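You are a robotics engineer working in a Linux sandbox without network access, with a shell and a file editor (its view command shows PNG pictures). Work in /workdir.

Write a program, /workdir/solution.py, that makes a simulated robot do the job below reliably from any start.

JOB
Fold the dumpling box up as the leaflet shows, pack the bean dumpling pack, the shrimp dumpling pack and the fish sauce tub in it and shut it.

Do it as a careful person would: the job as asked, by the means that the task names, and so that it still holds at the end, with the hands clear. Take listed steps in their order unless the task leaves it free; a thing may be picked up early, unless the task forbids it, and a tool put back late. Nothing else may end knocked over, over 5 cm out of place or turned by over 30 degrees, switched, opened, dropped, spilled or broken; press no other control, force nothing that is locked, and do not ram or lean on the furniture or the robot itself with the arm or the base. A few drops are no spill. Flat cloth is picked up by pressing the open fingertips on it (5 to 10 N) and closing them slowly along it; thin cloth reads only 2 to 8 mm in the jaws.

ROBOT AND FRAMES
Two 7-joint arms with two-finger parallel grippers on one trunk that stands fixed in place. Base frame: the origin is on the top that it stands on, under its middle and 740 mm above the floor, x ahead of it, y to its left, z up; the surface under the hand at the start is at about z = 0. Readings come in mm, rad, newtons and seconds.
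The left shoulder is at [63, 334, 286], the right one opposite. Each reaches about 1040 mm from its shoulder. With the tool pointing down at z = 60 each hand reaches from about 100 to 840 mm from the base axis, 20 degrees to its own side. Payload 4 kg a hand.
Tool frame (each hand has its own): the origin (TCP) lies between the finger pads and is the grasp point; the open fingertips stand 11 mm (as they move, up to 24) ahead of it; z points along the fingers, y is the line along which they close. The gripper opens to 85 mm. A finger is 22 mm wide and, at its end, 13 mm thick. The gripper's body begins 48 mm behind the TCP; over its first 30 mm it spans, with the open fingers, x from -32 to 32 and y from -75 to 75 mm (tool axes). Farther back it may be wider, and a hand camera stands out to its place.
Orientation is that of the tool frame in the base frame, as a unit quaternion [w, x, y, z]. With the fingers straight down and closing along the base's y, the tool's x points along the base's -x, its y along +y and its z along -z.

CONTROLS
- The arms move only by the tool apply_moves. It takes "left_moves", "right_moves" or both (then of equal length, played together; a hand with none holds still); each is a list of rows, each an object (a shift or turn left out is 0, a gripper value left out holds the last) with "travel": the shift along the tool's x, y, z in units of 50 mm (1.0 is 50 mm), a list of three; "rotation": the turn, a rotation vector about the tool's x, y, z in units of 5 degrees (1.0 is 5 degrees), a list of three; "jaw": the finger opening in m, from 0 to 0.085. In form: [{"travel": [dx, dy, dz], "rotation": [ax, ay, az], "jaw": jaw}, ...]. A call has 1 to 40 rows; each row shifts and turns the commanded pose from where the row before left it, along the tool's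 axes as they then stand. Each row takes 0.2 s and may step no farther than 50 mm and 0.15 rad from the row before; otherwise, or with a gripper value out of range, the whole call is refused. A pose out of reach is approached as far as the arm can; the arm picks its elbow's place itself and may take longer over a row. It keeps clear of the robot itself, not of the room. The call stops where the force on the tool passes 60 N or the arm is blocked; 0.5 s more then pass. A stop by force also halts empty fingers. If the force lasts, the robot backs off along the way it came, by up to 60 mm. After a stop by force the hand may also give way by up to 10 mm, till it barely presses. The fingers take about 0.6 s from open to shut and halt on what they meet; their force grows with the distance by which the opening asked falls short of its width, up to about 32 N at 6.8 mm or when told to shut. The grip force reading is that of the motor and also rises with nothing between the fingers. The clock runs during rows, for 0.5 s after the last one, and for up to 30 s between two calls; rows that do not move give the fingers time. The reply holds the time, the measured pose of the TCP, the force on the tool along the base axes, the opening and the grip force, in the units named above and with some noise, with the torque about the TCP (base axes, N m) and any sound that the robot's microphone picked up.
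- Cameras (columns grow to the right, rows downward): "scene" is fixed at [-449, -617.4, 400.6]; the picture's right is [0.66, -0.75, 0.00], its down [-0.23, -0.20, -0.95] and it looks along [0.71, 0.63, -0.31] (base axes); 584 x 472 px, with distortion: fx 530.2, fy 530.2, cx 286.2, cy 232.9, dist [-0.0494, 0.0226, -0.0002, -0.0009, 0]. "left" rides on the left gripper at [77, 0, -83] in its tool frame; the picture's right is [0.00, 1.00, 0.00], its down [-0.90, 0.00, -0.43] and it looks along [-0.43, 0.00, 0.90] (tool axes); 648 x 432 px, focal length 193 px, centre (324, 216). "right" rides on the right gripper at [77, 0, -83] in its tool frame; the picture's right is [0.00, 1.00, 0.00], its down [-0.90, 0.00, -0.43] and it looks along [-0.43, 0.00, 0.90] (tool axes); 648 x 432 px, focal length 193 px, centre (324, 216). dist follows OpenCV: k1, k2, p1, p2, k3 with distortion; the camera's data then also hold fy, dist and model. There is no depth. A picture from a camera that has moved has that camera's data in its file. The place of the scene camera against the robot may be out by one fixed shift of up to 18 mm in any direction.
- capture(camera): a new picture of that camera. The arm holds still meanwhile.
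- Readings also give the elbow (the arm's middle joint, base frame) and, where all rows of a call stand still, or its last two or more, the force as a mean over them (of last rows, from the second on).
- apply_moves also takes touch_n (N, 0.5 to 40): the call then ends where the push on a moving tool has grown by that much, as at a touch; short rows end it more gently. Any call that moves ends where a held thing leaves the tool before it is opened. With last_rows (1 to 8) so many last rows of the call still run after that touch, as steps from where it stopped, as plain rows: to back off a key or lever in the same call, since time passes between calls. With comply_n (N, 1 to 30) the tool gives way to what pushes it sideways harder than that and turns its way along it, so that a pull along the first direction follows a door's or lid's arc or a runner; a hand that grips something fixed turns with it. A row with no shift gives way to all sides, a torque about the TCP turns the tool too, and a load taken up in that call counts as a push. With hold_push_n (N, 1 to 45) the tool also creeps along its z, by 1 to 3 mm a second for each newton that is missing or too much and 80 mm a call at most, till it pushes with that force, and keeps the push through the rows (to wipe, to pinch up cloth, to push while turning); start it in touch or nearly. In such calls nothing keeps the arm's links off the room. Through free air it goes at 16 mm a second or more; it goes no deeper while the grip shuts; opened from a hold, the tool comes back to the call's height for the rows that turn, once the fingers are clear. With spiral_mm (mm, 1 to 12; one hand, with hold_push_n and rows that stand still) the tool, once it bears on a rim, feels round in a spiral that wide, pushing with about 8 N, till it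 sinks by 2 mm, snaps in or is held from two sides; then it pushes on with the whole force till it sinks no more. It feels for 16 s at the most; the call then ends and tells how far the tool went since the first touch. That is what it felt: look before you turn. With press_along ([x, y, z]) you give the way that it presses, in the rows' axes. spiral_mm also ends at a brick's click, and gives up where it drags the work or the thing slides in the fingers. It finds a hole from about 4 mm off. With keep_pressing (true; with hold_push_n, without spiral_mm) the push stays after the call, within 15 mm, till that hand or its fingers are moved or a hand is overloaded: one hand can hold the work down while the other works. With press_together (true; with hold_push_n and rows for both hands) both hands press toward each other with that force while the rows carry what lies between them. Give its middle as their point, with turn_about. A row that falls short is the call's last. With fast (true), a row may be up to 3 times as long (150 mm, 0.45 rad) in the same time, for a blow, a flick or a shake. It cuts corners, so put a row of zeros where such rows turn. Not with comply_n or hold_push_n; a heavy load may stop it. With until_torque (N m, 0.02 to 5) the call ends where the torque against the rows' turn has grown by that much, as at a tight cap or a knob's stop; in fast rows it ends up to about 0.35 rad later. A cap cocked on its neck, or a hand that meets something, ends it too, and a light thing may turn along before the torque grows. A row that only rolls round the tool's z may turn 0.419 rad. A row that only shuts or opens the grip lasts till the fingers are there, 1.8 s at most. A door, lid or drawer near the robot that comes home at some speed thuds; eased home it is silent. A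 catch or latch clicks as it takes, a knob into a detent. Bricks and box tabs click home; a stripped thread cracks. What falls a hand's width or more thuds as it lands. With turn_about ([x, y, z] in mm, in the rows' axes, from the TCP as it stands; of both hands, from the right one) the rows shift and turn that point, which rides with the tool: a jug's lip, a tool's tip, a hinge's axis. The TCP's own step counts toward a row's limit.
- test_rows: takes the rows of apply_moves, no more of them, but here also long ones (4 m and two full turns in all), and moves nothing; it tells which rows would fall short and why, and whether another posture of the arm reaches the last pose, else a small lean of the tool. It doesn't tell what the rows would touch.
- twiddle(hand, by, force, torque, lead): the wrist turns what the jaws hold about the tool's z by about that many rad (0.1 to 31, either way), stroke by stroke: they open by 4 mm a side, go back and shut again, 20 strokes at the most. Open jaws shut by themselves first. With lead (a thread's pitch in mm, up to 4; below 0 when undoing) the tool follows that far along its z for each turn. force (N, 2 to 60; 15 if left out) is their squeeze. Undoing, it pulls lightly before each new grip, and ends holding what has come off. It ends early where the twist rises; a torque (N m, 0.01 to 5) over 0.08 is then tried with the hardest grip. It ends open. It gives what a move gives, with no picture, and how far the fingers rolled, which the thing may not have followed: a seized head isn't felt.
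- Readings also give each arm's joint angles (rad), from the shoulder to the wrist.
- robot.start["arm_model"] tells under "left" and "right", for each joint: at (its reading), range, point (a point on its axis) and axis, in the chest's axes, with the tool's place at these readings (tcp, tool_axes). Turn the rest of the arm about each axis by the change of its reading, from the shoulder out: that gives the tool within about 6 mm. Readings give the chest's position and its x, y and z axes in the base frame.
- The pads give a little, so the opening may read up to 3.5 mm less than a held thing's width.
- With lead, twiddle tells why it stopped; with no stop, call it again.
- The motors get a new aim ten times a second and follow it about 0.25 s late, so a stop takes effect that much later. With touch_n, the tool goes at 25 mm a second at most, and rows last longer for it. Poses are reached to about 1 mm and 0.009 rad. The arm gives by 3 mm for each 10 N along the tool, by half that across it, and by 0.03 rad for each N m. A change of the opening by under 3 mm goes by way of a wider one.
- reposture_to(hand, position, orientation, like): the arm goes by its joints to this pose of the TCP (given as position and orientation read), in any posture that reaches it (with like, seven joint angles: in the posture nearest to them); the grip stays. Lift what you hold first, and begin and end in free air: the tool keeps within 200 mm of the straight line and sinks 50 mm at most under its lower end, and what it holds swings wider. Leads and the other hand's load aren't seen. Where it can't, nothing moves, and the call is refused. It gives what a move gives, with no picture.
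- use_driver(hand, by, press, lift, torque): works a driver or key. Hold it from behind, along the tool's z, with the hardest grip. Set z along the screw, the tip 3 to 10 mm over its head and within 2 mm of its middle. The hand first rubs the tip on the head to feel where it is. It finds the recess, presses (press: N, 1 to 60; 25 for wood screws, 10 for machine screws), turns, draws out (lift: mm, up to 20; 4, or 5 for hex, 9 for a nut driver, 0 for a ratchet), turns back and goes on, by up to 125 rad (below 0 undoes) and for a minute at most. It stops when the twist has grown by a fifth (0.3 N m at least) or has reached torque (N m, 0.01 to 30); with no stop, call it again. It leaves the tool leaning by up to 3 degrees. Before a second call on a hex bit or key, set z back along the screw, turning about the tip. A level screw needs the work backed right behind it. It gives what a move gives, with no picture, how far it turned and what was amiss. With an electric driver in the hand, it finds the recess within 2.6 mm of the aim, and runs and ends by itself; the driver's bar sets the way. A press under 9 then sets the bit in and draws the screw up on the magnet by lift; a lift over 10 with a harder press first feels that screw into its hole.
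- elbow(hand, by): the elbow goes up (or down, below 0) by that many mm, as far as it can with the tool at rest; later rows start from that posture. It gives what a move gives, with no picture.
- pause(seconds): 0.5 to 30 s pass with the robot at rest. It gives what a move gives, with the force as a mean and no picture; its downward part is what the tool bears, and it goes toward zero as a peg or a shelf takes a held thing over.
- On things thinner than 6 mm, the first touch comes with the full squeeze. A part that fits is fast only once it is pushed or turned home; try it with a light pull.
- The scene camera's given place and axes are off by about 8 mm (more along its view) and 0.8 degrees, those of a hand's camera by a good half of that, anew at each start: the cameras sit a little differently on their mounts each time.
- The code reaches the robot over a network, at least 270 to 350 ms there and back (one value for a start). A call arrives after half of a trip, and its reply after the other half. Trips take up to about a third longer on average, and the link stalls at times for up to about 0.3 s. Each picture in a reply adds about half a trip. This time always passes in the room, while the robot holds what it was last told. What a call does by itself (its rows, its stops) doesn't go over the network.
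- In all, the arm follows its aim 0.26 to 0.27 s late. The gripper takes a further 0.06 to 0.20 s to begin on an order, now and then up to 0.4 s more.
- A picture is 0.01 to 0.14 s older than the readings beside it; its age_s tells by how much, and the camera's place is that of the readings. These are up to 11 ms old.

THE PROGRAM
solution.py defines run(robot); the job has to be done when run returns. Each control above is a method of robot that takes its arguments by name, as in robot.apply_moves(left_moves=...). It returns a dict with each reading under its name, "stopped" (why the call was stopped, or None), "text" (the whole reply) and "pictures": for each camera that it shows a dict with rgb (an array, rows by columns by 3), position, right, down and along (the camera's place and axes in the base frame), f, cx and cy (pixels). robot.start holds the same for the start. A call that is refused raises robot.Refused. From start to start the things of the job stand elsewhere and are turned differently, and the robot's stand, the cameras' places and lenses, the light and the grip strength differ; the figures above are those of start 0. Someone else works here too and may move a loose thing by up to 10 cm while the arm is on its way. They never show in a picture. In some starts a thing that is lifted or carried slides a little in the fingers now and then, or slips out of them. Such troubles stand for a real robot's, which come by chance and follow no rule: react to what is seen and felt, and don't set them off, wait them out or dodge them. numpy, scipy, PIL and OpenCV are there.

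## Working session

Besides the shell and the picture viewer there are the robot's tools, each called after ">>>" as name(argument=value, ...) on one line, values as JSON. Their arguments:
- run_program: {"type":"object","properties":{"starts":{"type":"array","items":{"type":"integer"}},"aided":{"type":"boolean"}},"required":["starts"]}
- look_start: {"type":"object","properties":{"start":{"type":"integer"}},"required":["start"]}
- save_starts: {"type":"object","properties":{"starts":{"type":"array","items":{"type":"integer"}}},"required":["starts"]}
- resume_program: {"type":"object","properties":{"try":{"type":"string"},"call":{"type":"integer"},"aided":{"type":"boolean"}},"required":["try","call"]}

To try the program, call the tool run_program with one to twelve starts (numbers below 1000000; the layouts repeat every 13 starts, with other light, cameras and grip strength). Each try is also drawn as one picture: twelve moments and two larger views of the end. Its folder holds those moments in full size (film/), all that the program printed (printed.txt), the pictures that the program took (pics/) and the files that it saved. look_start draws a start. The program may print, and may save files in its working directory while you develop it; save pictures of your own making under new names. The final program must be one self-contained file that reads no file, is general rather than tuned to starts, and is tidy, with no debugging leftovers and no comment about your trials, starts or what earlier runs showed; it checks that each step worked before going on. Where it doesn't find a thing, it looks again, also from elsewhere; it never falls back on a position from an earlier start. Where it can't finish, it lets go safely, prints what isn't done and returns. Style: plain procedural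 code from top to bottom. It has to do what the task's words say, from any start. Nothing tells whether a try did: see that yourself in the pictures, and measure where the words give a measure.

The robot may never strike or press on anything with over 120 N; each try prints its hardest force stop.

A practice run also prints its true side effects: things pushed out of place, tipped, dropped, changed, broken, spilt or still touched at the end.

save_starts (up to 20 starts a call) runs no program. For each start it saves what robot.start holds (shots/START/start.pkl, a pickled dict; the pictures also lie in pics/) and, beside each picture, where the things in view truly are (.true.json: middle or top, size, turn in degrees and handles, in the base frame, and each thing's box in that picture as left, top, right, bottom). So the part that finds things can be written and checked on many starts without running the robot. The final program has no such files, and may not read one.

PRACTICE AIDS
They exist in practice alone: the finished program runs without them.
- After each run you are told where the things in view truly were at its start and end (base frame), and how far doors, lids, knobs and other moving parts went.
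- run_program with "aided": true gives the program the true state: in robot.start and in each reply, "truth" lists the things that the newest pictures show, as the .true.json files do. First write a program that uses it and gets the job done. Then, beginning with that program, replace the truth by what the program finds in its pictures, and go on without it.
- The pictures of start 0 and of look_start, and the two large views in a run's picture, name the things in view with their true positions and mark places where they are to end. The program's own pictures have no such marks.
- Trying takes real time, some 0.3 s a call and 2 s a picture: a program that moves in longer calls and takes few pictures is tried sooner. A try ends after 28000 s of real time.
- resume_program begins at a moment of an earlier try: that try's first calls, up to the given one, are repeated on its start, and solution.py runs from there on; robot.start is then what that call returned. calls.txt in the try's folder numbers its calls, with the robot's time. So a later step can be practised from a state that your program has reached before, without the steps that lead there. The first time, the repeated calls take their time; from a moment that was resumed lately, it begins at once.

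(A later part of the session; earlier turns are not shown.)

```bash
cd /workdir && cat src/e_pack.py src/z_dev.py
```

```text
# ---------------------------------------------------------------- packing

def hand_points(jaw):
    """Points on the outside of a hand, with its camera and wrist, in the tool's frame."""
    tip = tip_length(jaw)
    plates = [(-11, 11, jaw / 2, tip), (-11, 11, jaw / 2 + 13, tip), (-14, 14, jaw / 2 + 30, -25), (-20, 20, 75, -50),
              (-20, 20, 75, -80), (35, 97, 20, -68), (35, 97, 20, -115), (0, 78, 46, -160), (0, 78, 46, -195)]
    points = [(x, s * y, z) for x0, x1, y, z in plates for x in np.linspace(x0, x1, 3) for s in (-1, 1)]
    return np.array(points + [(48 * cos(a), 48 * sin(a), z) for z in range(-310, -100, 50) for a in range(0, 360, 30)])


def clearance(pose, name):
    """How far the open left hand stays from the right arm's base, the mast, the wall, the leaflet, the box and other items."""
    x, y, z = (hand_points(85) @ axes(pose).T + pose[:3]).T
    gaps = [np.hypot(x - SHOULDER[0], y + SHOULDER[1]) - np.interp(z, [170, 230], [50, 70]),
            np.hypot(x + 10, y) - 50, np.maximum(np.hypot(np.maximum(x - 30, 0), y) - 40, z - 120),
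            STATE['wall'] - x - np.interp(z, [200, 280], [5, 35]),
            np.max([y - LEAFLET[1], (STATE['wall'] - LEAFLET[0] - x) * cos(30) + z * sin(30), z - 265], axis=0)]
    blocks = [(place, ITEMS[other], ITEM_HEIGHT) for other, place in SEEN.items() if other != name]
    for place, size, height in blocks + [(BOX, (110, 174), 70)] * bool(FOLDS):
        outside = abs((np.c_[x, y] - place[:2]) @ turn(place[2])) - vec(*size) / 2
        gap_to_block = np.maximum(outside.max(1), z - height)
        gaps.append(np.where(gap_to_block > 0, gap_to_block + 8, gap_to_block))
    return np.min(gaps)


def hub(spin, z=170):
    """A pose among the items in which the left hand can turn freely."""
    return vec(180, -90, z, spin, 0, 0)


def grasp_pose(place, level, spin, lean, width):
    """The hand round an item that lies at that level. In the box it has to lean to its camera's side."""
    return tip_at(0, 0, level + 3.5 + 11 * abs(sin(lean)), 0, -lean, jaw=width, place=place + [0, 0, spin])


def choose_grasp(name):
    """The grasp with the most room and the least lean (its pose, its lean and the width that it spans), or None."""
    options = []
    for spin in range(-360, 361, 15 if 'tub' in name else 90):
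        width = ITEMS[name][spin % 180 == 0]
        for lean in (7, 13, 19, 25, 31, -7, -19, -31):
            pose = grasp_pose(SEEN[name], 0, spin, lean, width)
            distance, heading = wrist_from_shoulder('left', pose)
            if 8 < pose[3] - heading < 352 and 280 < distance < 720:
                way = [*np.linspace(hub(pose[3]), backed(pose, 100), 4), *np.linspace(backed(pose, 35), hub(pose[3], CARRY), 4), pose]
                room = min(clearance(step, name) for step in way)
                options.append((min(room, 25) - 0.5 * abs(lean) - 20 * (lean < 0) - 0.4 * width, room, pose, lean, width))
    options = [option for option in options if option[1] > 0]
    trace('grasp', options and max(options, key=lambda option: option[0]))  #DEV
    return max(options, key=lambda option: option[0])[2:] if options else None


def spot_items(view, middle, reach):
    """Notes the places of the items that the view shows, and gives their names."""
    places = {name: spot_item(view, name, middle, reach) for name in ITEMS if name not in PACKED}
    names = [name for name, place in places.items() if place is not None]
    SEEN.update({name: places[name] for name in names})
    return names


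def slide_item(place, goal):
    """Slides an item toward the goal with the fingertips on its top."""
    def on_top(x, y):
        lean = np.interp(STATE['wall'] - x, [20, 110], [-18, 0]), np.interp(y, [-300, 100], [20, -12])
        return tip_at(x, y, ITEM_HEIGHT, 260, *lean, place=np.zeros(3))

    way = goal - place[:2]
    start, end = on_top(*place[:2]), on_top(*place[:2] + way * min(1, 80 / np.linalg.norm(way)))
    go('left', [moved(start, z=170), moved(start, z=20)], jaw=0)
    go('left', start, step=6, touch_n=3)
    bear('left', (0, 0, -1), 4, 1, 8)
    go('left', moved(end, z=AIM['left'][2] - start[2]), step=10, touch_n=20)
    shift('left', z=170)


def find_item(name, attempt):
    """Looks for the item from several sides, beginning at another one with each attempt.

    Where there is no room for the jaws round it, it is first slid toward the open table.
    """
    viewpoints = [(160, -140, 0), (170, -90, 90), (190, -200, 200), (270, 110, 200), (270, 110, 0)]
    for x, y, spin in np.roll(viewpoints, -attempt, 0):
        go('left', vec(x, y, 240, spin, 0, 0), jaw=85)
        if name in spot_items(look(), (170, -80), 310):
            if choose_grasp(name):
                return True
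            slide_item(SEEN[name], vec(150, np.clip(SEEN[name][1] - 60, -150, 120)))
    return False


def holds(width):
    return abs(gap('left') - width) < 5


def pick_up(name):
    """Takes a last look from just above the item and lifts it. Gives the grasp's lean and width, or None."""
    pose = choose_grasp(name)[0]
    go('left', [hub(AIM['left'][3], 200), hub(pose[3]), backed(pose, 100)], jaw=85)
    grasp = name in spot_items(look(), SEEN[name], 110) and choose_grasp(name)
    if not grasp:
        go('left', hub(pose[3]))
        return None
    pose, lean, width = grasp
    if np.linalg.norm(backed(pose, 100) - AIM['left']) > 20:
        go('left', [hub(AIM['left'][3]), hub(pose[3])])
    go('left', [backed(pose, 100), backed(pose, 45)])
    if go('left', pose, step=5, touch_n=4):
        grip('left', width - 8)
    grasped = holds(width) and np.linalg.norm(AIM['left'] - pose) < 5
    go('left', backed(AIM['left'], 35), jaw=None if grasped else 85, step=15)
    go('left', hub(pose[3], CARRY), step=25)
    return (lean, width) if grasped and holds(width) else None


def set_down(place, level, over, lean, width):
    """Brings the held item over that height, lowers it onto what lies at the level and lets go. False: it was lost."""
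    pose = grasp_pose(place, level, 0, lean, width)
    go('left', moved(pose, z=over - level))
    if not holds(width):
        return False
    go('left', moved(pose, z=14), step=15, rest=0)
    go('left', pose, step=3, touch_n=3)
    grip('left', min(width + 12, 85))
    go('left', moved(pose, z=85 - level), step=20, rest=0)
    return True


def put_aside(name, lean, width):
    """Sets the held item down where the table is free."""
    def room(spot):
        distances = [np.linalg.norm((spot - place)[:2]) - 80 for other, place in SEEN.items() if other != name]
        return min([clearance(grasp_pose(spot, 0, 0, lean, width), name)] + distances)

    spot = max((vec(x, y, spin) for x in (120, 155, 190) for y in (-140, -185, -230) for spin in (0, 180)), key=room)
    go('left', hub(spot[2], CARRY), rest=0)
    set_down(spot, 0, 35, lean, width)
    SEEN[name] = spot + [0, 0, 90 * (width > 60)]
    go('left', hub(spot[2], 200), rest=0)


def park_right_hand():
    go('right', [np.r_[300, min(AIM['right'][1], 190), 320, AIM['right'][3], 0, 0], vec(300, -200, 330, -180, 0, 0),
                 vec(330, -540, 330, -180, 0, 0)])


def clear_blank():
    """An item that lies on the blank is put on the table beside it."""
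    for attempt in range(5):
        go('left', vec(250, 150, 240, 180, 0, 0), jaw=85)
        view = look()
        blank = silhouette(view, box_faces(FOLDS), BOX)
        on_blank = [name for name in spot_items(view, BOX, 300) if sample(blank, project(view, vec(*SEEN[name][:2], 2)[None])) > 0]
        if not on_blank:
            return
        park_right_hand()
        grasp = find_item(on_blank[0], attempt) and pick_up(on_blank[0])
        if grasp:
            put_aside(on_blank[0], *grasp)
    raise RuntimeError('the blank could not be cleared')


def lies_in_box(name, level):
    for u, spin in ((-25, 350), (-35, 270)):
        go('left', at(u, 0, 170, spin, -10), jaw=85)
        view = look()
        if any(spot_item(view, name, BOX, 45, z + ITEM_HEIGHT) is not None for z in np.arange(level, 0, -ITEM_HEIGHT)):
            return True
    return False


def pack_item(name):
    """Carries the item low over the table and stacks it in the box. One that slips away is searched for and taken again.

    It counts as packed where it is seen in the box, or else was let go in the box and is nowhere on the table.
    """
    level = 2 + ITEM_HEIGHT * len(PACKED)

    def beside_box(z):
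        return vec(STATE['wall'] - 130, BOX[1] - 175, z, 320, 0, 0)

    for attempt in range(7):
        go('left', beside_box(230), rest=0)
        grasp = find_item(name, attempt) and pick_up(name)
        delivered = False
        if grasp and grasp[0] > -10:
            go('left', [hub(180, CARRY), vec(190, 85, CARRY, 255, 0, 0), beside_box(CARRY), beside_box(120)], step=30, rest=0)
            delivered = set_down(at(3, 0, 0, 352)[[0, 1, 3]], level, 85, np.clip(grasp[0], 10, 18 + level / 3), grasp[1])
        else:
            if grasp:
                put_aside(name, *grasp)
            go('left', [hub(180, 230), beside_box(230)], rest=0)
        if lies_in_box(name, level) or (delivered and go('left', beside_box(230), rest=0) and not find_item(name, attempt)):
            PACKED.append(name)
            SEEN.pop(name, None)
            return
    raise RuntimeError(f'the {name} could not be put in the box')


def pack_items():
    park_right_hand()
    for name in ITEMS:
        pack_item(name)
    look_at_box()


import pickle, inspect, os
np.set_printoptions(precision=1, suppress=True, linewidth=200)
DEV = {'n': 0, 'truth': {}, 'jaw': {'left': 85, 'right': 85}}
def log(*a): open('log.txt', 'a').write(' '.join(map(str, a)) + '\n')
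def where(): return '/'.join(f.function for f in inspect.stack()[::-1] if f.filename == inspect.stack()[0].filename and f.function not in ('run', 'where', 'trace_call', 'call', 'move', 'go', 'shift', 'trace_picture', 'look', 'check_way', 'do_job', '<module>', '<listcomp>'))
def true_state(r):
    T = {t['name'].replace('dumpling box ', ''): t for t in r.get('truth') or []}
    DEV['truth'].update(T); b = T.get('dumpling box')
    ab = lambda n: ''.join(w[0] for w in n.split())
    return ' '.join('%s=%.0f' % (ab(n), t['now']) for n, t in sorted(T.items()) if abs(t.get('now', 0)) > 1) + (' B%s y%.0f t%.0f' % (np.array(b['centre']), wrap(b['yaw'] + 90), b['tilt']) if b else '')
def note(r): return [l[:110] for l in r['text'].split('\n') if not l.startswith(('left_', 'right_', 'chest', 'clock', 'left joints', 'right joints', 'hardest', 'stops so'))] or ''
def trace_call(control):
    r = STATE['reply']; DEV['n'] += 1; out = []
    for h, p in DEV.pop('moving', {}).items():
        m = measured(h); j = np.degrees(r[h + '_joint angles']); d = SIGN[h] * (180 - j[6] - j[0] + j[2] - j[4] * cos(j[5])) - p[3]
        if abs(d) > 50 and not r['stopped']: log('SPIN', h, d, j)
        out.append('| %s %s e%s F%s g%.1f' % (h[0], np.r_[turn(-BOX[2]) @ (m[:2] - BOX[:2]), m[2]], (m - p)[:3], force(h), gap(h)) + (' ELB%s' % vec(*r[h + '_elbow']) if r[h + '_elbow'][0] > STATE.get('wall', 450) - 130 else ''))
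    log('#%d t%.0f' % (DEV['n'], r['clock']), where(), true_state(r), *out, note(r))
def trace_picture(r):
    DEV['n'] += 1; true_state(r); its = [(n[:4], t['centre'], t['yaw'], t.get('tilt')) for t in r.get('truth') or [] for n in [t['name']] if n in ITEMS and 'pack' in where()]
    pickle.dump((r, dict(FOLDS), BOX.copy(), MOUNT.copy(), where()), open('p%03d.pkl' % DEV['n'], 'wb'))
    log('#%d PIC' % DEV['n'], where(), *its)
def check_way(ways, poses, jaw):
    DEV['moving'] = dict(zip(ways, poses[-1]))
    for h, way in zip(ways, poses.transpose(1, 0, 2)):
        d = np.array([wrist_from_shoulder(h, p)[0] for p in way]); x = max(backed(p, 310)[0] for p in way); wall = STATE.get('wall', 450)
        if x > wall - 80 or d.min() < 262 or d.max() > 730: log('WRIST', where(), h, way[-1], 'x %.0f d %.0f..%.0f' % (x, d.min(), d.max()))
def trace(*a): log('  >>', *a)
def mark(name):
    keep = {k: v for k, v in STATE.items() if k not in ('robot', 'reply')}; keep['packed'] = list(PACKED); keep['seen'] = dict(SEEN)
    pickle.dump((keep, dict(AIM), BOX.copy(), dict(FOLDS), MOUNT.copy()), open('state_%03d.pkl' % DEV['n'], 'wb')); log('MARK', DEV['n'], name)
def restore(robot, path):
    keep, aim, box, folds, mount = pickle.loads(path)
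    PACKED[:] = keep.pop('packed', []); SEEN.update(keep.pop('seen', {}))
    STATE.update(keep, robot=robot, reply=robot.start, clicks=0); AIM.update(aim); BOX[:] = box; FOLDS.update(folds); MOUNT[:] = mount
    if 'left_position' not in robot.start: call('pause', seconds=0.5)
def fumble(kind):
    done = set()
    if kind in ('pivot', 'curl'):
        real_go, real_tuck = go, on_tuck
        def fake_go(hand, way, **o):
            if 'turn_back_wall' in where() and isinstance(way, list) and len(way) == 9 and 'p' not in done:
                done.add('p'); log('FUMBLE pivot'); real_go(hand, way[:4], **o); real_go(hand, AIM[hand], jaw=5, rest=2); real_go(hand, way[4:7], **o); real_go(hand, AIM[hand], jaw=0, rest=4); return real_go(hand, way[7:], **o)
            if 'curl_tuck' in where() and hand == 'right' and isinstance(way, list) and len(way) == 4 and o.get('step') == (8 if kind == 'pivot' else 6) and 'c' not in done:
                done.add('c'); log('FUMBLE curl')
                if kind == 'pivot': return real_go(hand, way + [moved(way[-1], x=-45, z=-15), moved(way[-1], z=-10, x=-10)], **o)
                return real_go(hand, way + [moved(way[-1], x=-50), way[-1]], **o)
            return real_go(hand, way, **o)
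        globals()['go'] = fake_go
    elif kind == 'flat':
        real = raise_side_wall
        def fake(hand, extra=0):
            if hand in done: return real(hand, extra)
            done.add(hand); s = SIGN[hand]; log('FUMBLE', kind)
            go(hand, [at(-100, s * 160, 130, AIM[hand][3]), at(-100, s * 160, 130, FORWARD[hand]), astride(hand, 110, 100, 0)], jaw=0)
        globals()['raise_side_wall'] = fake
    else:
        real = roll_inner_wall
        def fake(hand):
            if hand in done: return real(hand)
            done.add(hand); log('FUMBLE', kind)
            if kind == 'half': go(hand, [moved(AIM[hand], z=14)] + [astride(hand, v, z, 0) for v, z in ((85, 114), (65, 100), (61, 88), (64, 77))], step=10)
            return False
        globals()['roll_inner_wall'] = fake
def drops(*F):
    if F and isinstance(F[0], str): fumble(F[0]); F = F[1:]
    F = list(F); real = set_down
    def fake(place, level, over, lean, width):
        f = F.pop(0) if F and place[0] > 300 else None
        if f is None: return real(place, level, over, lean, width)
        end = moved(grasp_pose(place, level, 0, lean, width), z=85 - level)
        if isinstance(f, tuple):
            here = AIM['left'].copy(); way = [moved(here, z=-45), vec(190, 85, 75, 255, 0, 0)]
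            go('left', way + [vec(*f, 0, 0)]); log('DROP', f); grip('left', width + 6); go('left', way[::-1] + [here]); return
        go('left', AIM['left'] + f * (end - AIM['left'])); log('DROP', f); grip('left', width + 6); go('left', end)
    globals()['set_down'] = fake
```

```bash
cd /workdir && cat src/c_vision.py; cat dev/lg.sh dev/sl.sh dev/mkdrop.py; ls runs | tail -20
```

```text
# ---------------------------------------------------------------- shapes

def rectangle(u0, u1, v0, v1):
    return [(u0, v0), (u1, v0), (u1, v1), (u0, v1)]


def blank_panels():
    """The flat blank: for each panel its parent, a point on its crease, the way outward from it and its outline."""
    panels = {'floor': (None, (0, 0), (1, 0), rectangle(-53.5, 53.5, -85.5, 85.5)),
              'front wall': ('floor', (-53.5, 0), (-1, 0), rectangle(-121.5, -53.5, -83.3, 83.3)),
              'back wall': ('floor', (53.5, 0), (1, 0), rectangle(53.5, 121.5, -83.3, 83.3)),
              'lid': ('back wall', (121.5, 0), (1, 0), rectangle(121.5, 226, -77.5, 77.5)),
              'tuck flap': ('lid', (226, 0), (1, 0), [(226, -72.5), (271, -72.5), (283, -67), (288, -55),
                                                      (288, 55), (283, 67), (271, 72.5), (226, 72.5)])}
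    ear = [(55, 83.3), (119.5, 83.3), (118.5, 104), (103, 131.5), (55, 131.5)]
    wing = [(123.5, 77.5), (131, 98), (146, 119), (167, 137.5), (199.5, 137.5), (221.5, 77.5)]
    inner = [(-51, 156), (51, 156), (48, 225.5), (-48, 225.5)]
    for side, s in SIGN.items():
        for name, parent, crease, outline in (('front ear', 'front wall', 83.3, np.multiply(ear, [-1, 1])),
                                              ('back ear', 'back wall', 83.3, ear), ('wing', 'lid', 77.5, wing),
                                              ('wall', 'floor', 85.5, rectangle(-53.5, 53.5, 85.5, 156)),
                                              ('inner wall', side + ' wall', 156, inner)):
            panels[f'{side} {name}'] = (parent, (0, s * crease), (0, s), np.multiply(outline, [1, s]))
    return panels


def box_faces(folds):
    """The panels in space, in the box's frame, with the given ones folded up."""
    frames, faces = {None: (np.eye(3), vec(0, 0, 1.5))}, []
    for name, (parent, crease, out, outline) in blank_panels().items():
        axes, origin = frames[parent]
        bend = rotation(*(folds.get(name, 0) * vec(out[1], -out[0], 0)))
        crease = vec(*crease, 0)
        axes, origin = frames[name] = axes @ bend, origin + axes @ (crease - bend @ crease)
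        faces.append(np.c_[outline, np.zeros(len(outline))] @ axes.T + origin)
    return faces


def placed(points, place):
    return np.c_[points[:, :2] @ turn(place[2]).T + place[:2], points[:, 2]]


# ---------------------------------------------------------------- pictures

def make_view(picture, hand):
    """Sorts a picture's pixels by colour, with the grey of the table and the wall as white point."""
    rgb = cv2.GaussianBlur(picture['rgb'].astype(np.float32), (0, 0), 0.7) + 6
    r, g, b = np.log(rgb).transpose(2, 0, 1)
    warm, leafy = r - b, g - (r + b) / 2
    bright = rgb.min(2) > np.percentile(rgb.min(2), 45)
    grey = bright & (warm <= np.percentile(warm[bright], 70))
    warm, leafy = warm - np.median(warm[grey]), leafy - np.median(leafy[grey])
    light = rgb.mean(2) / np.median(rgb.mean(2)[grey])
    lit = light > 0.22
    yellow, scarlet = lit & (warm > 0.8) & (leafy > 0.25), lit & (warm > 0.7) & (leafy < -0.3)
    green = (light > 0.08) & (leafy > 0.2) & ~yellow
    brown = (light > 0.1) & (warm / 2 - leafy > 0.15) & ~(yellow | scarlet | green)
    card = (light > 0.17) & (warm > 0.24) & (warm < 1.1) & (abs(leafy) < 0.16)
    return {'origin': np.array(picture['position'], float), 'f': picture['f'], 'centre': vec(picture['cx'], picture['cy']),
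            'axes': np.array([picture['right'], picture['down'], picture['along']], float),
            'mount': MOUNT if hand == 'left' else np.zeros(6), 'light': light, 'card': card, 'green': green,
            'plain': (light > 0.42) & ~(card | green | yellow | scarlet), 'brown': brown,
            'bean dumpling pack': yellow, 'shrimp dumpling pack': scarlet}


def project(view, points, mount=None):
    mount = view['mount'] if mount is None else mount
    ray = ((points - view['origin']) @ view['axes'].T - mount[:3]) @ rotation(*mount[3:])
    return view['centre'] + view['f'] * ray[..., :2] / np.maximum(ray[..., 2:], 5)


def sample(image, pixels):
    return map_coordinates(image.astype(np.float32), [pixels[..., 1], pixels[..., 0]], order=1)


def from_above(view, image, xs, ys, z):
    """The image as it lies on the level plane at height z, with x along the rows' index and y along the columns'."""
    return sample(image, project(view, np.stack(np.broadcast_arrays(xs[:, None], ys, z), -1)))


def silhouette(view, faces, place, scale=1):
    canvas = np.zeros(np.array(view['card'].shape) // scale, np.uint8)
    pixels = (project(view, placed(np.vstack(faces), place)) + 0.5) / scale - 0.5
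    for corners in np.split(np.round(8 * pixels).astype(np.int32), np.cumsum([len(face) for face in faces])[:-1]):
        cv2.fillConvexPoly(canvas, corners, 1, shift=3)
    return canvas


def search(view, faces, guess, reach, step):
    """Tries a grid of places and gives the one whose silhouette best covers the card."""
    votes = view['card'].astype(np.float32) - view['plain']
    votes = cv2.resize(votes, None, fx=0.25, fy=0.25, interpolation=cv2.INTER_AREA)
    grid = np.meshgrid(*(np.arange(-r, r + 1, s) for r, s in zip(reach, step)))
    places = np.stack(grid, -1).reshape(-1, 3) + guess
    return max(places, key=lambda place: cv2.sumElems(votes * silhouette(view, faces, place, 4))[0])


def outline_points(view, faces, place):
    """Points on the faces' edges that lie on the silhouette, where the picture's colours are clear."""
    points = np.vstack([np.linspace(a, b, 2 + int(np.linalg.norm(b - a) / 4))
                        for face in faces for a, b in zip(face, np.roll(face, 1, 0))])
    pixels = project(view, placed(points, place))
    shape = cv2.morphologyEx(silhouette(view, faces, place), cv2.MORPH_CLOSE, np.ones((5, 5)))
    clear = cv2.erode((view['light'] > 0.3).astype(np.uint8), np.ones((5, 5)), borderValue=0)
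    return points[(sample(cv2.distanceTransform(shape, cv2.DIST_L2, 3), pixels) < 1.6) & (sample(clear, pixels) > 0.5)]


def fit(views, faces, place, calibrate=False):
    """Lays the outline on the card's edge. Gives the place and the share of the outline that was found."""
    masks = [cv2.morphologyEx(view['card'].astype(np.uint8), cv2.MORPH_CLOSE, np.ones((3, 3))) for view in views]
    gaps = [cv2.distanceTransform(1 - mask, cv2.DIST_L2, 5) - cv2.distanceTransform(mask, cv2.DIST_L2, 5) + mask - 0.5
            for mask in masks]
    guess = np.r_[place, 0, MOUNT[:6 * calibrate]]
    for slack in (4, 1.5, 0.7):
        points = [outline_points(view, faces, guess[:3]) for view in views]
        if sum(map(len, points)) < 20:
            return guess[:3], 0

        def misses(p):
            mount = p[4:] if calibrate else None
            return np.concatenate([sample(gap, project(view, placed(on, p), mount)) - p[3]
                                   for view, gap, on in zip(views, gaps, points)])

        def costs(p):
            return np.r_[slack * np.arctan(misses(p) / slack), 6 * p[3], p[4:7] / 3, p[7:] * 3]

        guess = least_squares(costs, guess, jac=lambda p: slopes(costs, p), max_nfev=25).x
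    if calibrate:
        MOUNT[:] = guess[4:]
    return guess[:3], np.mean(abs(misses(guess)) < 1.5)


def slopes(function, at_values):
    steps = 0.1 * np.eye(len(at_values))
    return np.transpose([(function(at_values + step) - function(at_values - step)) / 0.2 for step in steps])


def spot_box(view, guess, reach=(112, 112, 30)):
    """The box's place as folded so far, or None. It is searched for more widely where it isn't at the guess."""
    faces = box_faces(FOLDS)
    place, share = fit([view], faces, guess)
    if share < 0.75:
        wide = search(view, faces, guess, reach, (16, 16, 10))
        place, share = max((place, share), fit([view], faces, wide), key=lambda found: found[1])
    return place if share > 0.5 else None


def panel_angle(view, name, angles):
    """The angle of that panel with which the box's silhouette fits the picture best."""
    votes = view['card'].astype(np.float32) - view['plain']
    scores = [np.sum(votes * silhouette(view, box_faces({**FOLDS, name: angle}), BOX)) for angle in angles]
    trace('angle', name, angles[np.argmax(scores)], np.array(scores) - max(scores))  #DEV
    return angles[np.argmax(scores)]


def on_table(x, y):
    return (x > TABLE_EDGE) & ((x < STATE['wall'] - LEAFLET[0]) | (y > LEAFLET[1]))


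def patches(view, colour, xs, ys, z):
    """The place, width and length of each patch of that colour, taken as lying at height z."""
    mask = cv2.morphologyEx((from_above(view, view[colour], xs, ys, z) > 0.5).astype(np.uint8), cv2.MORPH_CLOSE, np.ones((7, 7)))
    for contour in cv2.findContours(mask, cv2.RETR_EXTERNAL, cv2.CHAIN_APPROX_NONE)[0]:
        (j, i), size, angle = cv2.minAreaRect(contour)
        yield vec(xs[0] + PITCH * i, ys[0] + PITCH * j, 90 * (size[1] > size[0]) - angle), PITCH * min(size), PITCH * max(size)


def share_of(view, colour, points, place):
    return sample(view[colour], project(view, placed(points, place))).mean()


def spot_pack(view, name, xs, ys, z):
    """A pack is told by the colour of the band across its middle, which has green wrapper beside it."""
    ends = np.array([(u, v, z - 3) for u in (-28, -23, 23, 28) for v in range(-18, 19, 6)])
    best, best_share = None, 0.35
    for place, width, length in patches(view, name, xs, ys, z - 3):
        share = share_of(view, 'green', ends, place)
        if 18 < width < 44 and 40 < length < 72 and share > best_share:
            best, best_share = place, share
    trace(name, best, best_share)  #DEV
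    return best


def spot_upturned_tub(view, xs, ys, z):
    """A tub that has fallen on its lid is a brown disc with bare table round it."""
    circle = np.array([(cos(angle), sin(angle), 0) for angle in range(0, 360, 30)])
    for place, width, length in patches(view, 'brown', xs, ys, z - ITEM_HEIGHT / 2):
        if 36 < width < 54 and length < 70 and on_table(*place[:2]) and all(
                share_of(view, colour, radius * circle + [0, 0, height], place) > least
                for colour, radius, height, least in (('brown', 8, z, 0.9), ('brown', 15, z, 0.8), ('plain', 38, 0, 0.7))):
            return place * [1, 1, 0]
    return None


def spot_tub(view, xs, ys, z):
    """The tub's lid is a bright, lettered disc with a darker ring all round it."""
    light, radius = from_above(view, view['light'], xs, ys, z), ITEMS['fish sauce tub'][0] / 2

    def circle(r):
        shifts = [np.float32([[1, 0, -r * sin(angle) / PITCH], [0, 1, -r * cos(angle) / PITCH]]) for angle in range(0, 360, 20)]
        return np.array([cv2.warpAffine(light, shift, light.shape[::-1]) for shift in shifts])

    rim, ring = circle(radius - 3), circle(radius + 3)
    brightness = np.maximum(np.median(rim, 0), 0.01)
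    letters = cv2.blur(light, (11, 11)) / brightness
    drops = np.sort(np.minimum((rim - ring) / brightness, 0.3), 0)
    score = drops[1:].mean(0) * (drops[2] > 0.02) * (np.sort(rim, 0)[2] > 0.75 * brightness)
    shaded = xs[:, None] > STATE['wall'] - 105
    score *= (brightness > np.where(shaded, 0.55, 0.75)) * (letters > 0.5) * (letters < 0.97)
    score *= on_table(xs[:, None], ys)
    i, j = np.unravel_index(np.argmax(score), score.shape)
    trace('tub', xs[i], ys[j], score[i, j], brightness[i, j], letters[i, j], drops[2, i, j])  #DEV
    if score[i, j] < 0.13:
        return spot_upturned_tub(view, xs, ys, z)
    peak = np.argwhere(score > 0.85 * score[i, j])
    i, j = peak[np.linalg.norm(peak - [i, j], axis=1) < 4].mean(0)
    return vec(xs[0] + PITCH * i, ys[0] + PITCH * j, 0)


def spot_item(view, name, middle, reach, z=ITEM_HEIGHT):
    """The place of an item whose top is at height z and within that reach of the middle, or None."""
    xs, ys = (np.arange(value - reach - 40, value + reach + 40, PITCH) for value in middle[:2])
    return spot_tub(view, xs, ys, z) if 'tub' in name else spot_pack(view, name, xs, ys, z)
#!/bin/bash
# dev/lg.sh RUN from to : log lines between call numbers, compact
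awk -v a=$2 -v b=$3 '/^#/{n=substr($1,2)+0} n>=a && n<=b' /workdir/runs/$1/log.txt | sed -E 's/\. /  /g; s/\.\]/]/g; s/ +/ /g; s/\[ /[/g; s/ \]/]/g; s/ t[0-9]+ [a-z_/]*\/([a-z_]+\/?[a-z_]*) / \1 /' | cut -c1-${4:-190}
#!/bin/bash
# short log for the packing / lid part
awk -v a=$2 -v b=$3 '/^#/{n=substr($1,2)+0} n>=a && n<=b' /workdir/runs/$1/log.txt | sed -E 's/(lbe|lfe|liw|low|lwt|rbe|rfe|riw|row|rwt)=[0-9]+ //g; s/(bw|fw)=(89|90|91) //g; s/\. /  /g; s/\.\]/]/g; s/ +/ /g; s/\[ /[/g; s/ \]/]/g; s/ t[0-9]+ [a-z_/]*\/([a-z_]+) / \1 /; s/; the commanded pose.*//; s/np.float64//g; s/([0-9]\.[0-9]{2})[0-9]+/\1/g' | cut -c1-${4:-230}
import pickle,subprocess,sys
plan=eval(sys.argv[1])
T={tuple(round(x) for x in pickle.load(open(f'/workdir/shots/{s}/start.pkl','rb'))['left_position']+pickle.load(open(f'/workdir/shots/{s}/start.pkl','rb'))['right_position']):d for s,d in plan.items()}
subprocess.run(['python3','/workdir/dev/build.py'])
open('/workdir/solution.py','a').write('''
_run = run
def run(robot):
    T = %r
    drops(*T[min(T, key=lambda k: np.linalg.norm(np.r_[robot.start['left_position'], robot.start['right_position']] - k))])
    _run(robot)
''' % T)
068_start210
068_start211
069_start5000
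069_start5001
069_start5002
069_start5003
069_start5004
069_start5005
069_start5006
069_start5007
069_start5008
069_start5009
069_start5010
069_start5011
070_start5005
070_start5006
071_start1041
071_start1043
071_start1044
071_start1094
```

```bash
cd /workdir && for r in 071_start1041 071_start1043 071_start1094; do echo == $r; grep -n "MARK\|FUMBLE\|>> angle" runs/$r/log.txt | cut -c1-200; done
```

```text
== 071_start1041
1:MARK 0 get_ready
7:MARK 4 find_blank
15:MARK 10 feel_wall
21:MARK 13 clear_blank
27:MARK 15 drag_blank
57:MARK 41 crease_back_ears
84:  >> angle right back ear 75 [-1787. -1551. -1182.  -679.   -90.     0.     0.]
113:  >> angle left back ear 75 [-1038.  -958.  -792.  -562.  -285.     0.     0.]
114:MARK 93 raise_back_wall
122:FUMBLE pivot
129:  >> angle back wall 0 [   0. -258. -478. -640. -750. -742. -682. -539. -317. -266. -362. -608. -983.]
136:MARK 106 fault
== 071_start1043
1:MARK 0 get_ready
7:MARK 4 find_blank
15:MARK 10 feel_wall
21:MARK 13 clear_blank
58:MARK 34 drag_blank
87:MARK 59 crease_back_ears
113:  >> angle right back ear 75 [-1764. -1526. -1163.  -661.   -76.     0.     0.]
141:  >> angle left back ear 75 [-1026.  -948.  -795.  -574.  -290.     0.     0.]
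142:MARK 109 raise_back_wall
152:  >> angle back wall 45 [-4468. -4271. -3986. -3630. -3151. -2577. -1918. -1140.  -408.     0.   -15.  -428. -1224.]
164:MARK 125 raise_front_wall
197:MARK 156 fold_front_ears
214:MARK 172 fold_sides
272:MARK 225 pack_items
530:MARK 382 fault
== 071_start1094
1:MARK 0 get_ready
6:MARK 4 find_blank
14:MARK 10 feel_wall
20:MARK 13 clear_blank
26:MARK 15 drag_blank
55:MARK 40 crease_back_ears
83:  >> angle right back ear 60 [-1693. -1478. -1098.  -592.     0.   -33.   -33.]
111:  >> angle left back ear 75 [-1076.  -988.  -804.  -583.  -293.     0.     0.]
112:MARK 92 raise_back_wall
122:  >> angle back wall 45 [-4850. -4649. -4383. -4045. -3600. -3011. -2345. -1523.  -589.     0.  -302.  -846. -1737.]
135:MARK 109 raise_front_wall
164:MARK 136 fold_front_ears
181:MARK 152 fold_sides
239:MARK 205 pack_items
326:MARK 266 crease_wings
343:  >> angle left wing 80 [-2326. -1949. -1279.  -327.     0.     0.]
360:  >> angle right wing 80 [-2404. -2038. -1380.  -425.     0.     0.]
361:MARK 298 crease_tuck_flap
371:MARK 307 curl_tuck_flap
380:  >> angle lid 50 [-3324. -3035. -2736. -2475. -2077. -1508.  -892.  -549.  -418.  -303.  -182.   -55.     0.   -97.  -173.]
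381:MARK 315 shut_lid
393:  >> angle lid 90 [-1411. -1309. -1291. -1331. -1320. -1244. -1119.  -942.  -737.  -505.  -256.   -45.     0.]
```

```bash
cd /workdir && dev/lg.sh 071_start1041 93 110 260; echo; dev/lg.sh 071_start1094 92 110 260; echo; dev/sl.sh 071_start1094 298 330 220
```

```text
#93 PIC crease_back_ears/crease_back_ear/look_at_blank/find_box
 >> box [195.1 268.7 1.2]
 >> angle left back ear 75 [-1038 -958 -792 -562 -285 0 0]
MARK 93 raise_back_wall
WRIST raise_back_wall/turn_back_wall/fake_go right [302.7 191 76 -178.8 24 0.5] x 429 d 533..645
#94 fake_go lbe=93 rbe=93 B[195 268 1] y1 t0 | r [104.2 -79.7 77.2] e[-1.8 0.2 1.2] F[0.1 -0 -0.2] g29.8 
WRIST raise_back_wall/turn_back_wall/fake_go right [287.8 188.2 33 -178.8 27 0.6] x 429 d 639..641
#95 fake_go lbe=93 rbe=93 B[195 268 1] y1 t0 | r [91.4 -83.2 32.5] e[0.4 -0.7 -0.5] F[-0.3 0.1 -0.5] g29.8 
WRIST raise_back_wall/turn_back_wall/grip/fake_go right [288 187.9 32.8 -178.8 27 0.6] x 429 d 639..639
#96 fake_go lbe=93 rbe=90 B[195 269 1] y1 t0 | r [91.5 -83.2 32.6] e[0.3 -0.4 -0.2] F[-0.1 0.1 -0] g2.0 
#97 fake_go lbe=93 rbe=90 B[195 269 1] y1 t0 | l [148.1 229.7 241.9] e[-1.7 1.5 1.9] F[0.1 0.6 -0.1] g85.2 
FUMBLE pivot
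#98 fake_go bw=17 fw=3 lbe=93 rbe=90 B[218 282 4] y1 t3 | r [100.7 -71.4 49.5] e[1.4 0.3 0.6] F[0.3 0.4 0.1] g2.0 
#99 fake_go bw=1 lbe=93 rbe=90 B[207 283 2] y0 t1 | r [100.6 -71.4 49] e[0.7 0.2 -0.1] F[-0 0.1 0.3] g4.8 
#100 fake_go bw=1 lbe=93 rbe=98 B[210 287 2] y2 t1 | r [118.1 -59.8 53.2] e[1.2 0.8 -0.5] F[0.3 0.2 -0] g4.8 
#101 fake_go bw=1 lbe=92 rbe=90 B[211 294 2] y1 t1 | r [117.9 -59.7 53.1] e[0.5 0.6 -0.4] F[-0.5 0 0.2] g2.2 
#102 fake_go bw=-4 lbe=92 l=11 rbe=92 B[213 299 20] y0 t7 | r [123.2 -54.5 54.6] e[-12.4 -1.7 -0.5] F[-15.2 -6.7 5.2] g2.2 
#103 PIC raise_back_wall/turn_back_wall
 >> angle back wall 0 [0 -258 -478 -640 -750 -742 -682 -539 -317 -266 -362 -608 -983]
WRIST raise_back_wall/turn_back_wall/fake_go right [287.8 188.2 33 -178.8 27 0.6] x 429 d 581..639
#104 fake_go bw=-6 fw=-2 lbe=92 l=11 rbe=90 rlw=2 B[170 275 20] y1 t5 | r [17.3 -107.9 47.5] e[3.9 4.9 14.5] F[3.8 3.2 19] g2.2 
WRIST raise_back_wall/grip/fake_go right [287.8 188.2 33 -178.8 27 0.6] x 429 d 639..639
#105 fake_go bw=-3 lbe=92 l=5 rbe=89 rlw=1 B[168 275 3] y1 t1 | r [94.8 -77.8 47.5] e[3.7 4.7 14.5] F[0.1 -0.2 0.1] g30.2 
WRIST raise_back_wall/fake_go right [334.7 191 127.9 -178.8 27 0.6] x 475 d 652..679
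#106 fake_go bw=-3 lbe=92 l=5 rbe=89 rlw=1 B[168 275 3] y1 t1 | r [101.8 -81.3 77.9] e[-36.1 -1.4 -50] F[0.5 -0.1 -0.5] g30.2 ['the right forearm leant on something, up to 63 N', 'stopped in row 4 (right hand): the arm was blocked (forearm on something outside
MARK 106 fault
#107 fake_go bw=-3 lbe=92 l=5 rbe=89 rlw=1 B[168 275 3] y1 t1 | l [147.9 229.5 242] e[-0.3 0.1 0] F[-0.1 -0.2 -0.1] g85.2 ['the right forearm leant on something, up to 6 N']
#108 fake_go bw=-3 lbe=92 l=5 rbe=89 rlw=1 B[168 275 3] y1 t1 | l [148.2 229.6 250.3] e[0.1 0.1 0.3] F[0.2 -0.2 0.2] g85.2 ['the right forearm leant on something, up to 6 N']
#109 fake_go bw=-3 lbe=92 l=5 rbe=89 rlw=1 B[168 275 3] y1 t1 | l [148.6 229.8 349.5] e[0.5 0.1 -0.6] F[0.1 -0 0.1] g85.2 ['the right forearm leant on something, up to 7 N']
WRIST withdraw/grip/fake_go right [298.7 189 76.7 -177.8 27.8 1.7] x 443 d 655..655
#110 fake_go bw=-3 lbe=92 l=5 rbe=89 rlw=1 B[168 275 3] y1 t1 | r [101.4 -82.6 76.5] e[-0.5 -0.7 -0.2] F[0.2 -0.1 -0] g69.8 ['the right forearm leant on something, up to 6 N']
WRIST withdraw/fake_go right [302.2 188.9 83.7 -177.8 27.8 1.7] x 447 d 656..658

#92 PIC crease_back_ears/crease_back_ear/look_at_blank/find_box
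 >> box [147.3 269.6 0.7]
 >> angle left back ear 75 [-1076 -988 -804 -583 -293 0 0]
MARK 92 raise_back_wall
WRIST raise_back_wall/turn_back_wall right [254.2 190.8 76 -179.3 24 0.3] x 380 d 516..617
#93 turn_back_wall lbe=92 rbe=92 B[148 269 1] y1 t0 | r [106.2 -79.2 76.3] e[0.1 0.8 0.3] F[-0.3 -0.1 -0.3] g29.9 
WRIST raise_back_wall/turn_back_wall right [239.2 188.1 33 -179.3 27 0.3] x 380 d 611..614
#94 turn_back_wall lbe=92 rbe=92 B[148 269 1] y1 t0 | r [90.2 -82.3 32.5] e[-0.8 0.2 -0.5] F[-0.1 -0.4 -0.5] g29.9 
WRIST raise_back_wall/turn_back_wall/grip right [238.9 188.2 32.8 -179.3 27 0.3] x 380 d 611..611
#95 grip lbe=92 rbe=90 B[148 270 1] y1 t0 | r [90.2 -82.2 32.8] e[-0.5 0.2 0] F[-0.2 0.2 0.1] g2.1 
#96 turn_back_wall lbe=92 rbe=90 B[148 270 1] y1 t0 | l [144.3 229.1 239.2] e[-1.2 0.3 -0.8] F[0 0.8 -0.3] g85.1 
#97 turn_back_wall bw=41 fw=4 lbe=92 rbe=90 B[225 301 4] y1 t4 | r [134.8 -52.9 55.9] e[0.8 -0.4 0.8] F[0.2 -0 0.4] g2.1 
#98 PIC raise_back_wall/turn_back_wall
 >> angle back wall 45 [-4850 -4649 -4383 -4045 -3600 -3011 -2345 -1523 -589 0 -302 -846 -1737]
#99 turn_back_wall bw=88 fw=1 lbe=92 rbe=90 B[393 306 2] y1 t1 | r [191.8 -77.5 39.3] e[-0.4 1.1 -0.7] F[-0.1 -0.2 0.6] g2.1 
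#100 find_box bw=88 fw=1 lbe=92 rbe=90 B[393 306 2] y1 t1 | l [-79.2 60.7 240.3] e[0.8 0.7 0.3] F[0 -0.8 -0.4] g85.1 
#101 PIC raise_back_wall/look_at_box/find_box
 >> box [393 306 0.8]
#102 t235 raise_back_wall bw=88 lbe=92 rbe=90 B[393 306 2] y1 t1 | l [-10.6 41.2 110.6] e[1.4 0.7 -0.9] F[0.4 -0.5 -0.6] g0.0 
#103 press bw=88 fw=1 lbe=92 rbe=90 B[393 306 2] y1 t1 | l [-11.9 21.8 41.8] e[0.2 -0.7 -0.7] F[0.5 -0.2 -1] g0.0 
#104 press bw=88 fw=1 lbe=92 rbe=90 B[393 306 2] y1 t1 | l [-11.7 22.5 28.2] e[0.3 -0 -0.3] F[-0.6 -0.3 0.6] g0.0 ELB[322.7 397.2 612.3] 
#105 bear bw=88 fw=1 lbe=92 rbe=90 B[393 306 2] y1 t1 | l [-11.3 22.8 27.7] e[0.7 0.3 1.2] F[-0.2 -0.1 2.4] g0.0 
#106 bear bw=88 fw=1 lbe=92 rbe=90 B[393 306 2] y1 t1 | l [-11.4 23.1 27.3] e[0.6 0.6 2] F[-0.5 0 5.3] g0.0 ELB[320.3 399 608] 
#107 grip bw=89 fw=1 lbe=92 l=1 rbe=90 B[393 306 1] y1 t0 | r [22.3 -82.8 40.1] e[-0 0.6 0.4] F[-0.1 -0.1 -0] g24.7 
#108 t246 raise_back_wall bw=89 fw=1 lbe=92 l=1 rbe=90 B[393 306 1] y1 t0 | r [-89.4 -130.4 150.3] e[0.6 -0.4 0.3] F[-0.7 -0.3 0.1] g24.7 
#109 t249 raise_back_wall bw=90 lbe=92 rbe=90 B[396 306 1] y0 t0 | l [5.1 18 26.6] e[-2 0.5 2.1] F[-4.3 -0.5 8.2] g0.0 
MARK 109 raise_front_wall
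#110 bear bw=90 lbe=92 rbe=90 B[396 306 1] y0 t0 | l [2.1 18.1 26.3] e[-1.9 0.6 4.8] F[-5.3 -0.4 13.8] g0.0 

#298 PIC crease_wings/crease_wing
 >> angle right wing 80 [-2404 -2038 -1380 -425 0 0]
MARK 298 crease_tuck_flap
#299 slide_box llw=96 rlw=96 B[311 401 1] y1 t0 | l [-138.5 62.7 70.9] e[0.3 -0.3 0.2] F[-0.3 0.2 0.1] g1.9 
#300 t749 crease_tuck_flap llw=96 B[311 401 1] y1 t0 | r [-19.8 -170.2 260.1] e[0.2 -0.2 0.1] F[-0.8 -0.7 0.8] g84.9 
#301 t751 crease_tuck_flap llw=96 rlw=96 B[311 401 1] y1 t0 | r [44.3 -54.3 274.8] e[-0.5 -0.1 -0.4] F[0.5 0.7 0.1] g60.0 
#302 t753 crease_tuck_flap llw=96 rlw=96 B[311 401 1] y1 t0 | r [63.2 -25.9 224.8] e[0 0.3 -0.6] F[0.3 0.4 -0.1] g60.0 
#303 t755 crease_tuck_flap bw=84 llw=96 l=-1 rlw=96 tf=20 B[312 401 2] y1 t1 | r [60.2 -25.9 225] e[-0.6 0.3 -0.3] F[-1.3 -0.2 -0.3] g1.7 
#304 t759 crease_tuck_flap bw=84 llw=96 rlw=96 tf=63 B[312 401 2] y1 t0 | r [27.4 -26.5 202.4] e[-0.5 -0.4 0.6] F[-0.7 -0 -0] g1.7 
#305 t761 crease_tuck_flap bw=84 llw=96 l=-1 rlw=96 tf=28 B[311 401 1] y1 t0 | r [55.2 -26.2 222.7] e[-0.1 0 -0.9] F[0.5 0 -0.9] g1.7 
#306 grip bw=84 llw=96 rlw=96 tf=28 B[311 401 1] y1 t0 | r [55.1 -25.9 223.8] e[-0.2 0.3 0.2] F[-0.2 0.1 -0.2] g29.8 
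#307 t764 crease_tuck_flap bw=84 llw=96 rlw=96 tf=28 B[311 401 1] y1 t0 | r [38.1 -52.1 268.8] e[0.5 -0.3 -0.1] F[0.4 0 -1.2] g29.8 
MARK 307 curl_tuck_flap
#308 t768 curl_tuck_flap bw=84 llw=96 rlw=96 tf=28 B[311 401 1] y1 t0 | r [79.1 -29.2 237.1] e[-0.1 0.9 1] F[-0 0.3 -0.3] g0.0 
#309 t773 curl_tuck_flap bw=84 llw=97 l=34 rlw=96 tf=61 B[311 401 1] y0 t0 | r [-34.1 -31 189.9] e[-0.9 -1.1 0.5] F[0.9 -1.3 3.7] g0.0 
#310 slide_box bw=88 llw=100 l=28 rlw=96 tf=68 B[393 401 1] y0 t0 | l [29.4 62.3 70.7] e[-1.9 1 -0.1] F[-3.9 1.1 1] g1.9 ELB[328 463.7 578.1] | r [51.5 -32 189.4] e[-0.3 -1.3 -0] F[-0.8 -0.2 1.9] g0.0 
#311 grip bw=88 llw=105 l=28 rlw=96 tf=68 B[393 401 1] y0 t0 | l [-55.5 63.1 70.7] e[-1.8 1 -0.1] F[-0.4 0.2 -0.2] g29.9 ELB[328 463.7 578.1] 
#312 release_box llw=96 l=27 rlw=96 tf=68 B[393 401 1] y0 t0 | l [-53.8 113.7 144.5] e[0.7 -0.4 0] F[0.2 -0.1 -0.2] g29.9 
#313 t783 curl_tuck_flap llw=96 l=48 rlw=96 tf=112 B[393 401 1] y0 t0 | r [-49.3 -30.1 142.3] e[-1 -0.2 0.5] F[-2.7 -0.3 2.8] g0.0 
#314 t785 curl_tuck_flap llw=96 l=48 rlw=96 tf=113 B[393 401 1] y0 t0 | l [-39.3 188.8 220] e[0.7 -1.2 0] F[-0.2 0.2 0.7] g85.3 
#315 PIC curl_tuck_flap
 >> angle lid 50 [-3324 -3035 -2736 -2475 -2077 -1508 -892 -549 -418 -303 -182 -55 0 -97 -173]
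MARK 315 shut_lid
#316 t791 shut_lid bw=88 llw=96 l=48 rlw=96 tf=113 B[393 401 1] y0 t0 | l [16.8 32.4 163.9] e[-0.1 -0.7 -0.2] F[0.1 -0.3 -0.6] g0.0 
#317 t794 shut_lid llw=96 l=68 rlw=96 tf=113 B[393 401 1] y0 t0 | l [-8.5 33.2 145.1] e[1.1 0.1 0.3] F[-0.3 0.3 0] g0.0 | r [-62.8 -31 108.2] e[-1.2 -1.1 -0.5] F[-3.3 1.5 1.5] g0.0 
#318 t797 shut_lid llw=96 l=69 rlw=96 tf=113 B[393 401 1] y0 t0 | l [-20 33.5 130.1] e[1 0.4 0.5] F[1.1 -0 0.8] g0.0 
#319 t799 shut_lid bw=88 llw=96 l=69 rlw=96 tf=103 B[393 401 1] y0 t0 | r [-122.8 -60.1 118.1] e[-1 -0.7 -0.6] F[-0.2 0.9 -0.1] g0.0 
#320 t802 shut_lid bw=88 llw=96 l=93 rlw=96 tf=86 B[392 402 1] y0 t0 | l [-31.4 33.6 95.8] e[-0.3 0.5 -0.7] F[0.3 -0.3 0.9] g0.0 
#321 t804 shut_lid bw=88 llw=96 l=93 tf=86 B[392 402 1] y0 t0 | l [-29.1 33.5 114.1] e[0.1 0.4 0.5] F[0.7 0 -0.1] g0.0 
#322 t805 shut_lid llw=96 l=93 rlw=96 tf=86 B[392 402 1] y0 t0 | l [-48.1 57.1 177] e[-0 0.4 0.3] F[-0.1 0.3 1.3] g0.0 
#323 t808 shut_lid bw=88 llw=96 l=93 rlw=96 tf=86 B[392 402 1] y0 t0 | r [-148.3 -190.3 239.6] e[1.7 -0.3 -0.4] F[-0.1 0.2 0.2] g0.0 
#324 find_box bw=88 llw=96 l=93 rlw=96 tf=86 B[392 402 1] y0 t0 | l [-79.7 60.6 240.4] e[0.8 -0.1 0.4] F[-0.4 -0.1 0.3] g85.0 
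#325 PIC shut_lid/look_at_box/find_box
 >> box [393.4 402 -0.2]
 >> angle lid 90 [-1411 -1309 -1291 -1331 -1320 -1244 -1119 -942 -737 -505 -256 -45 0]
```

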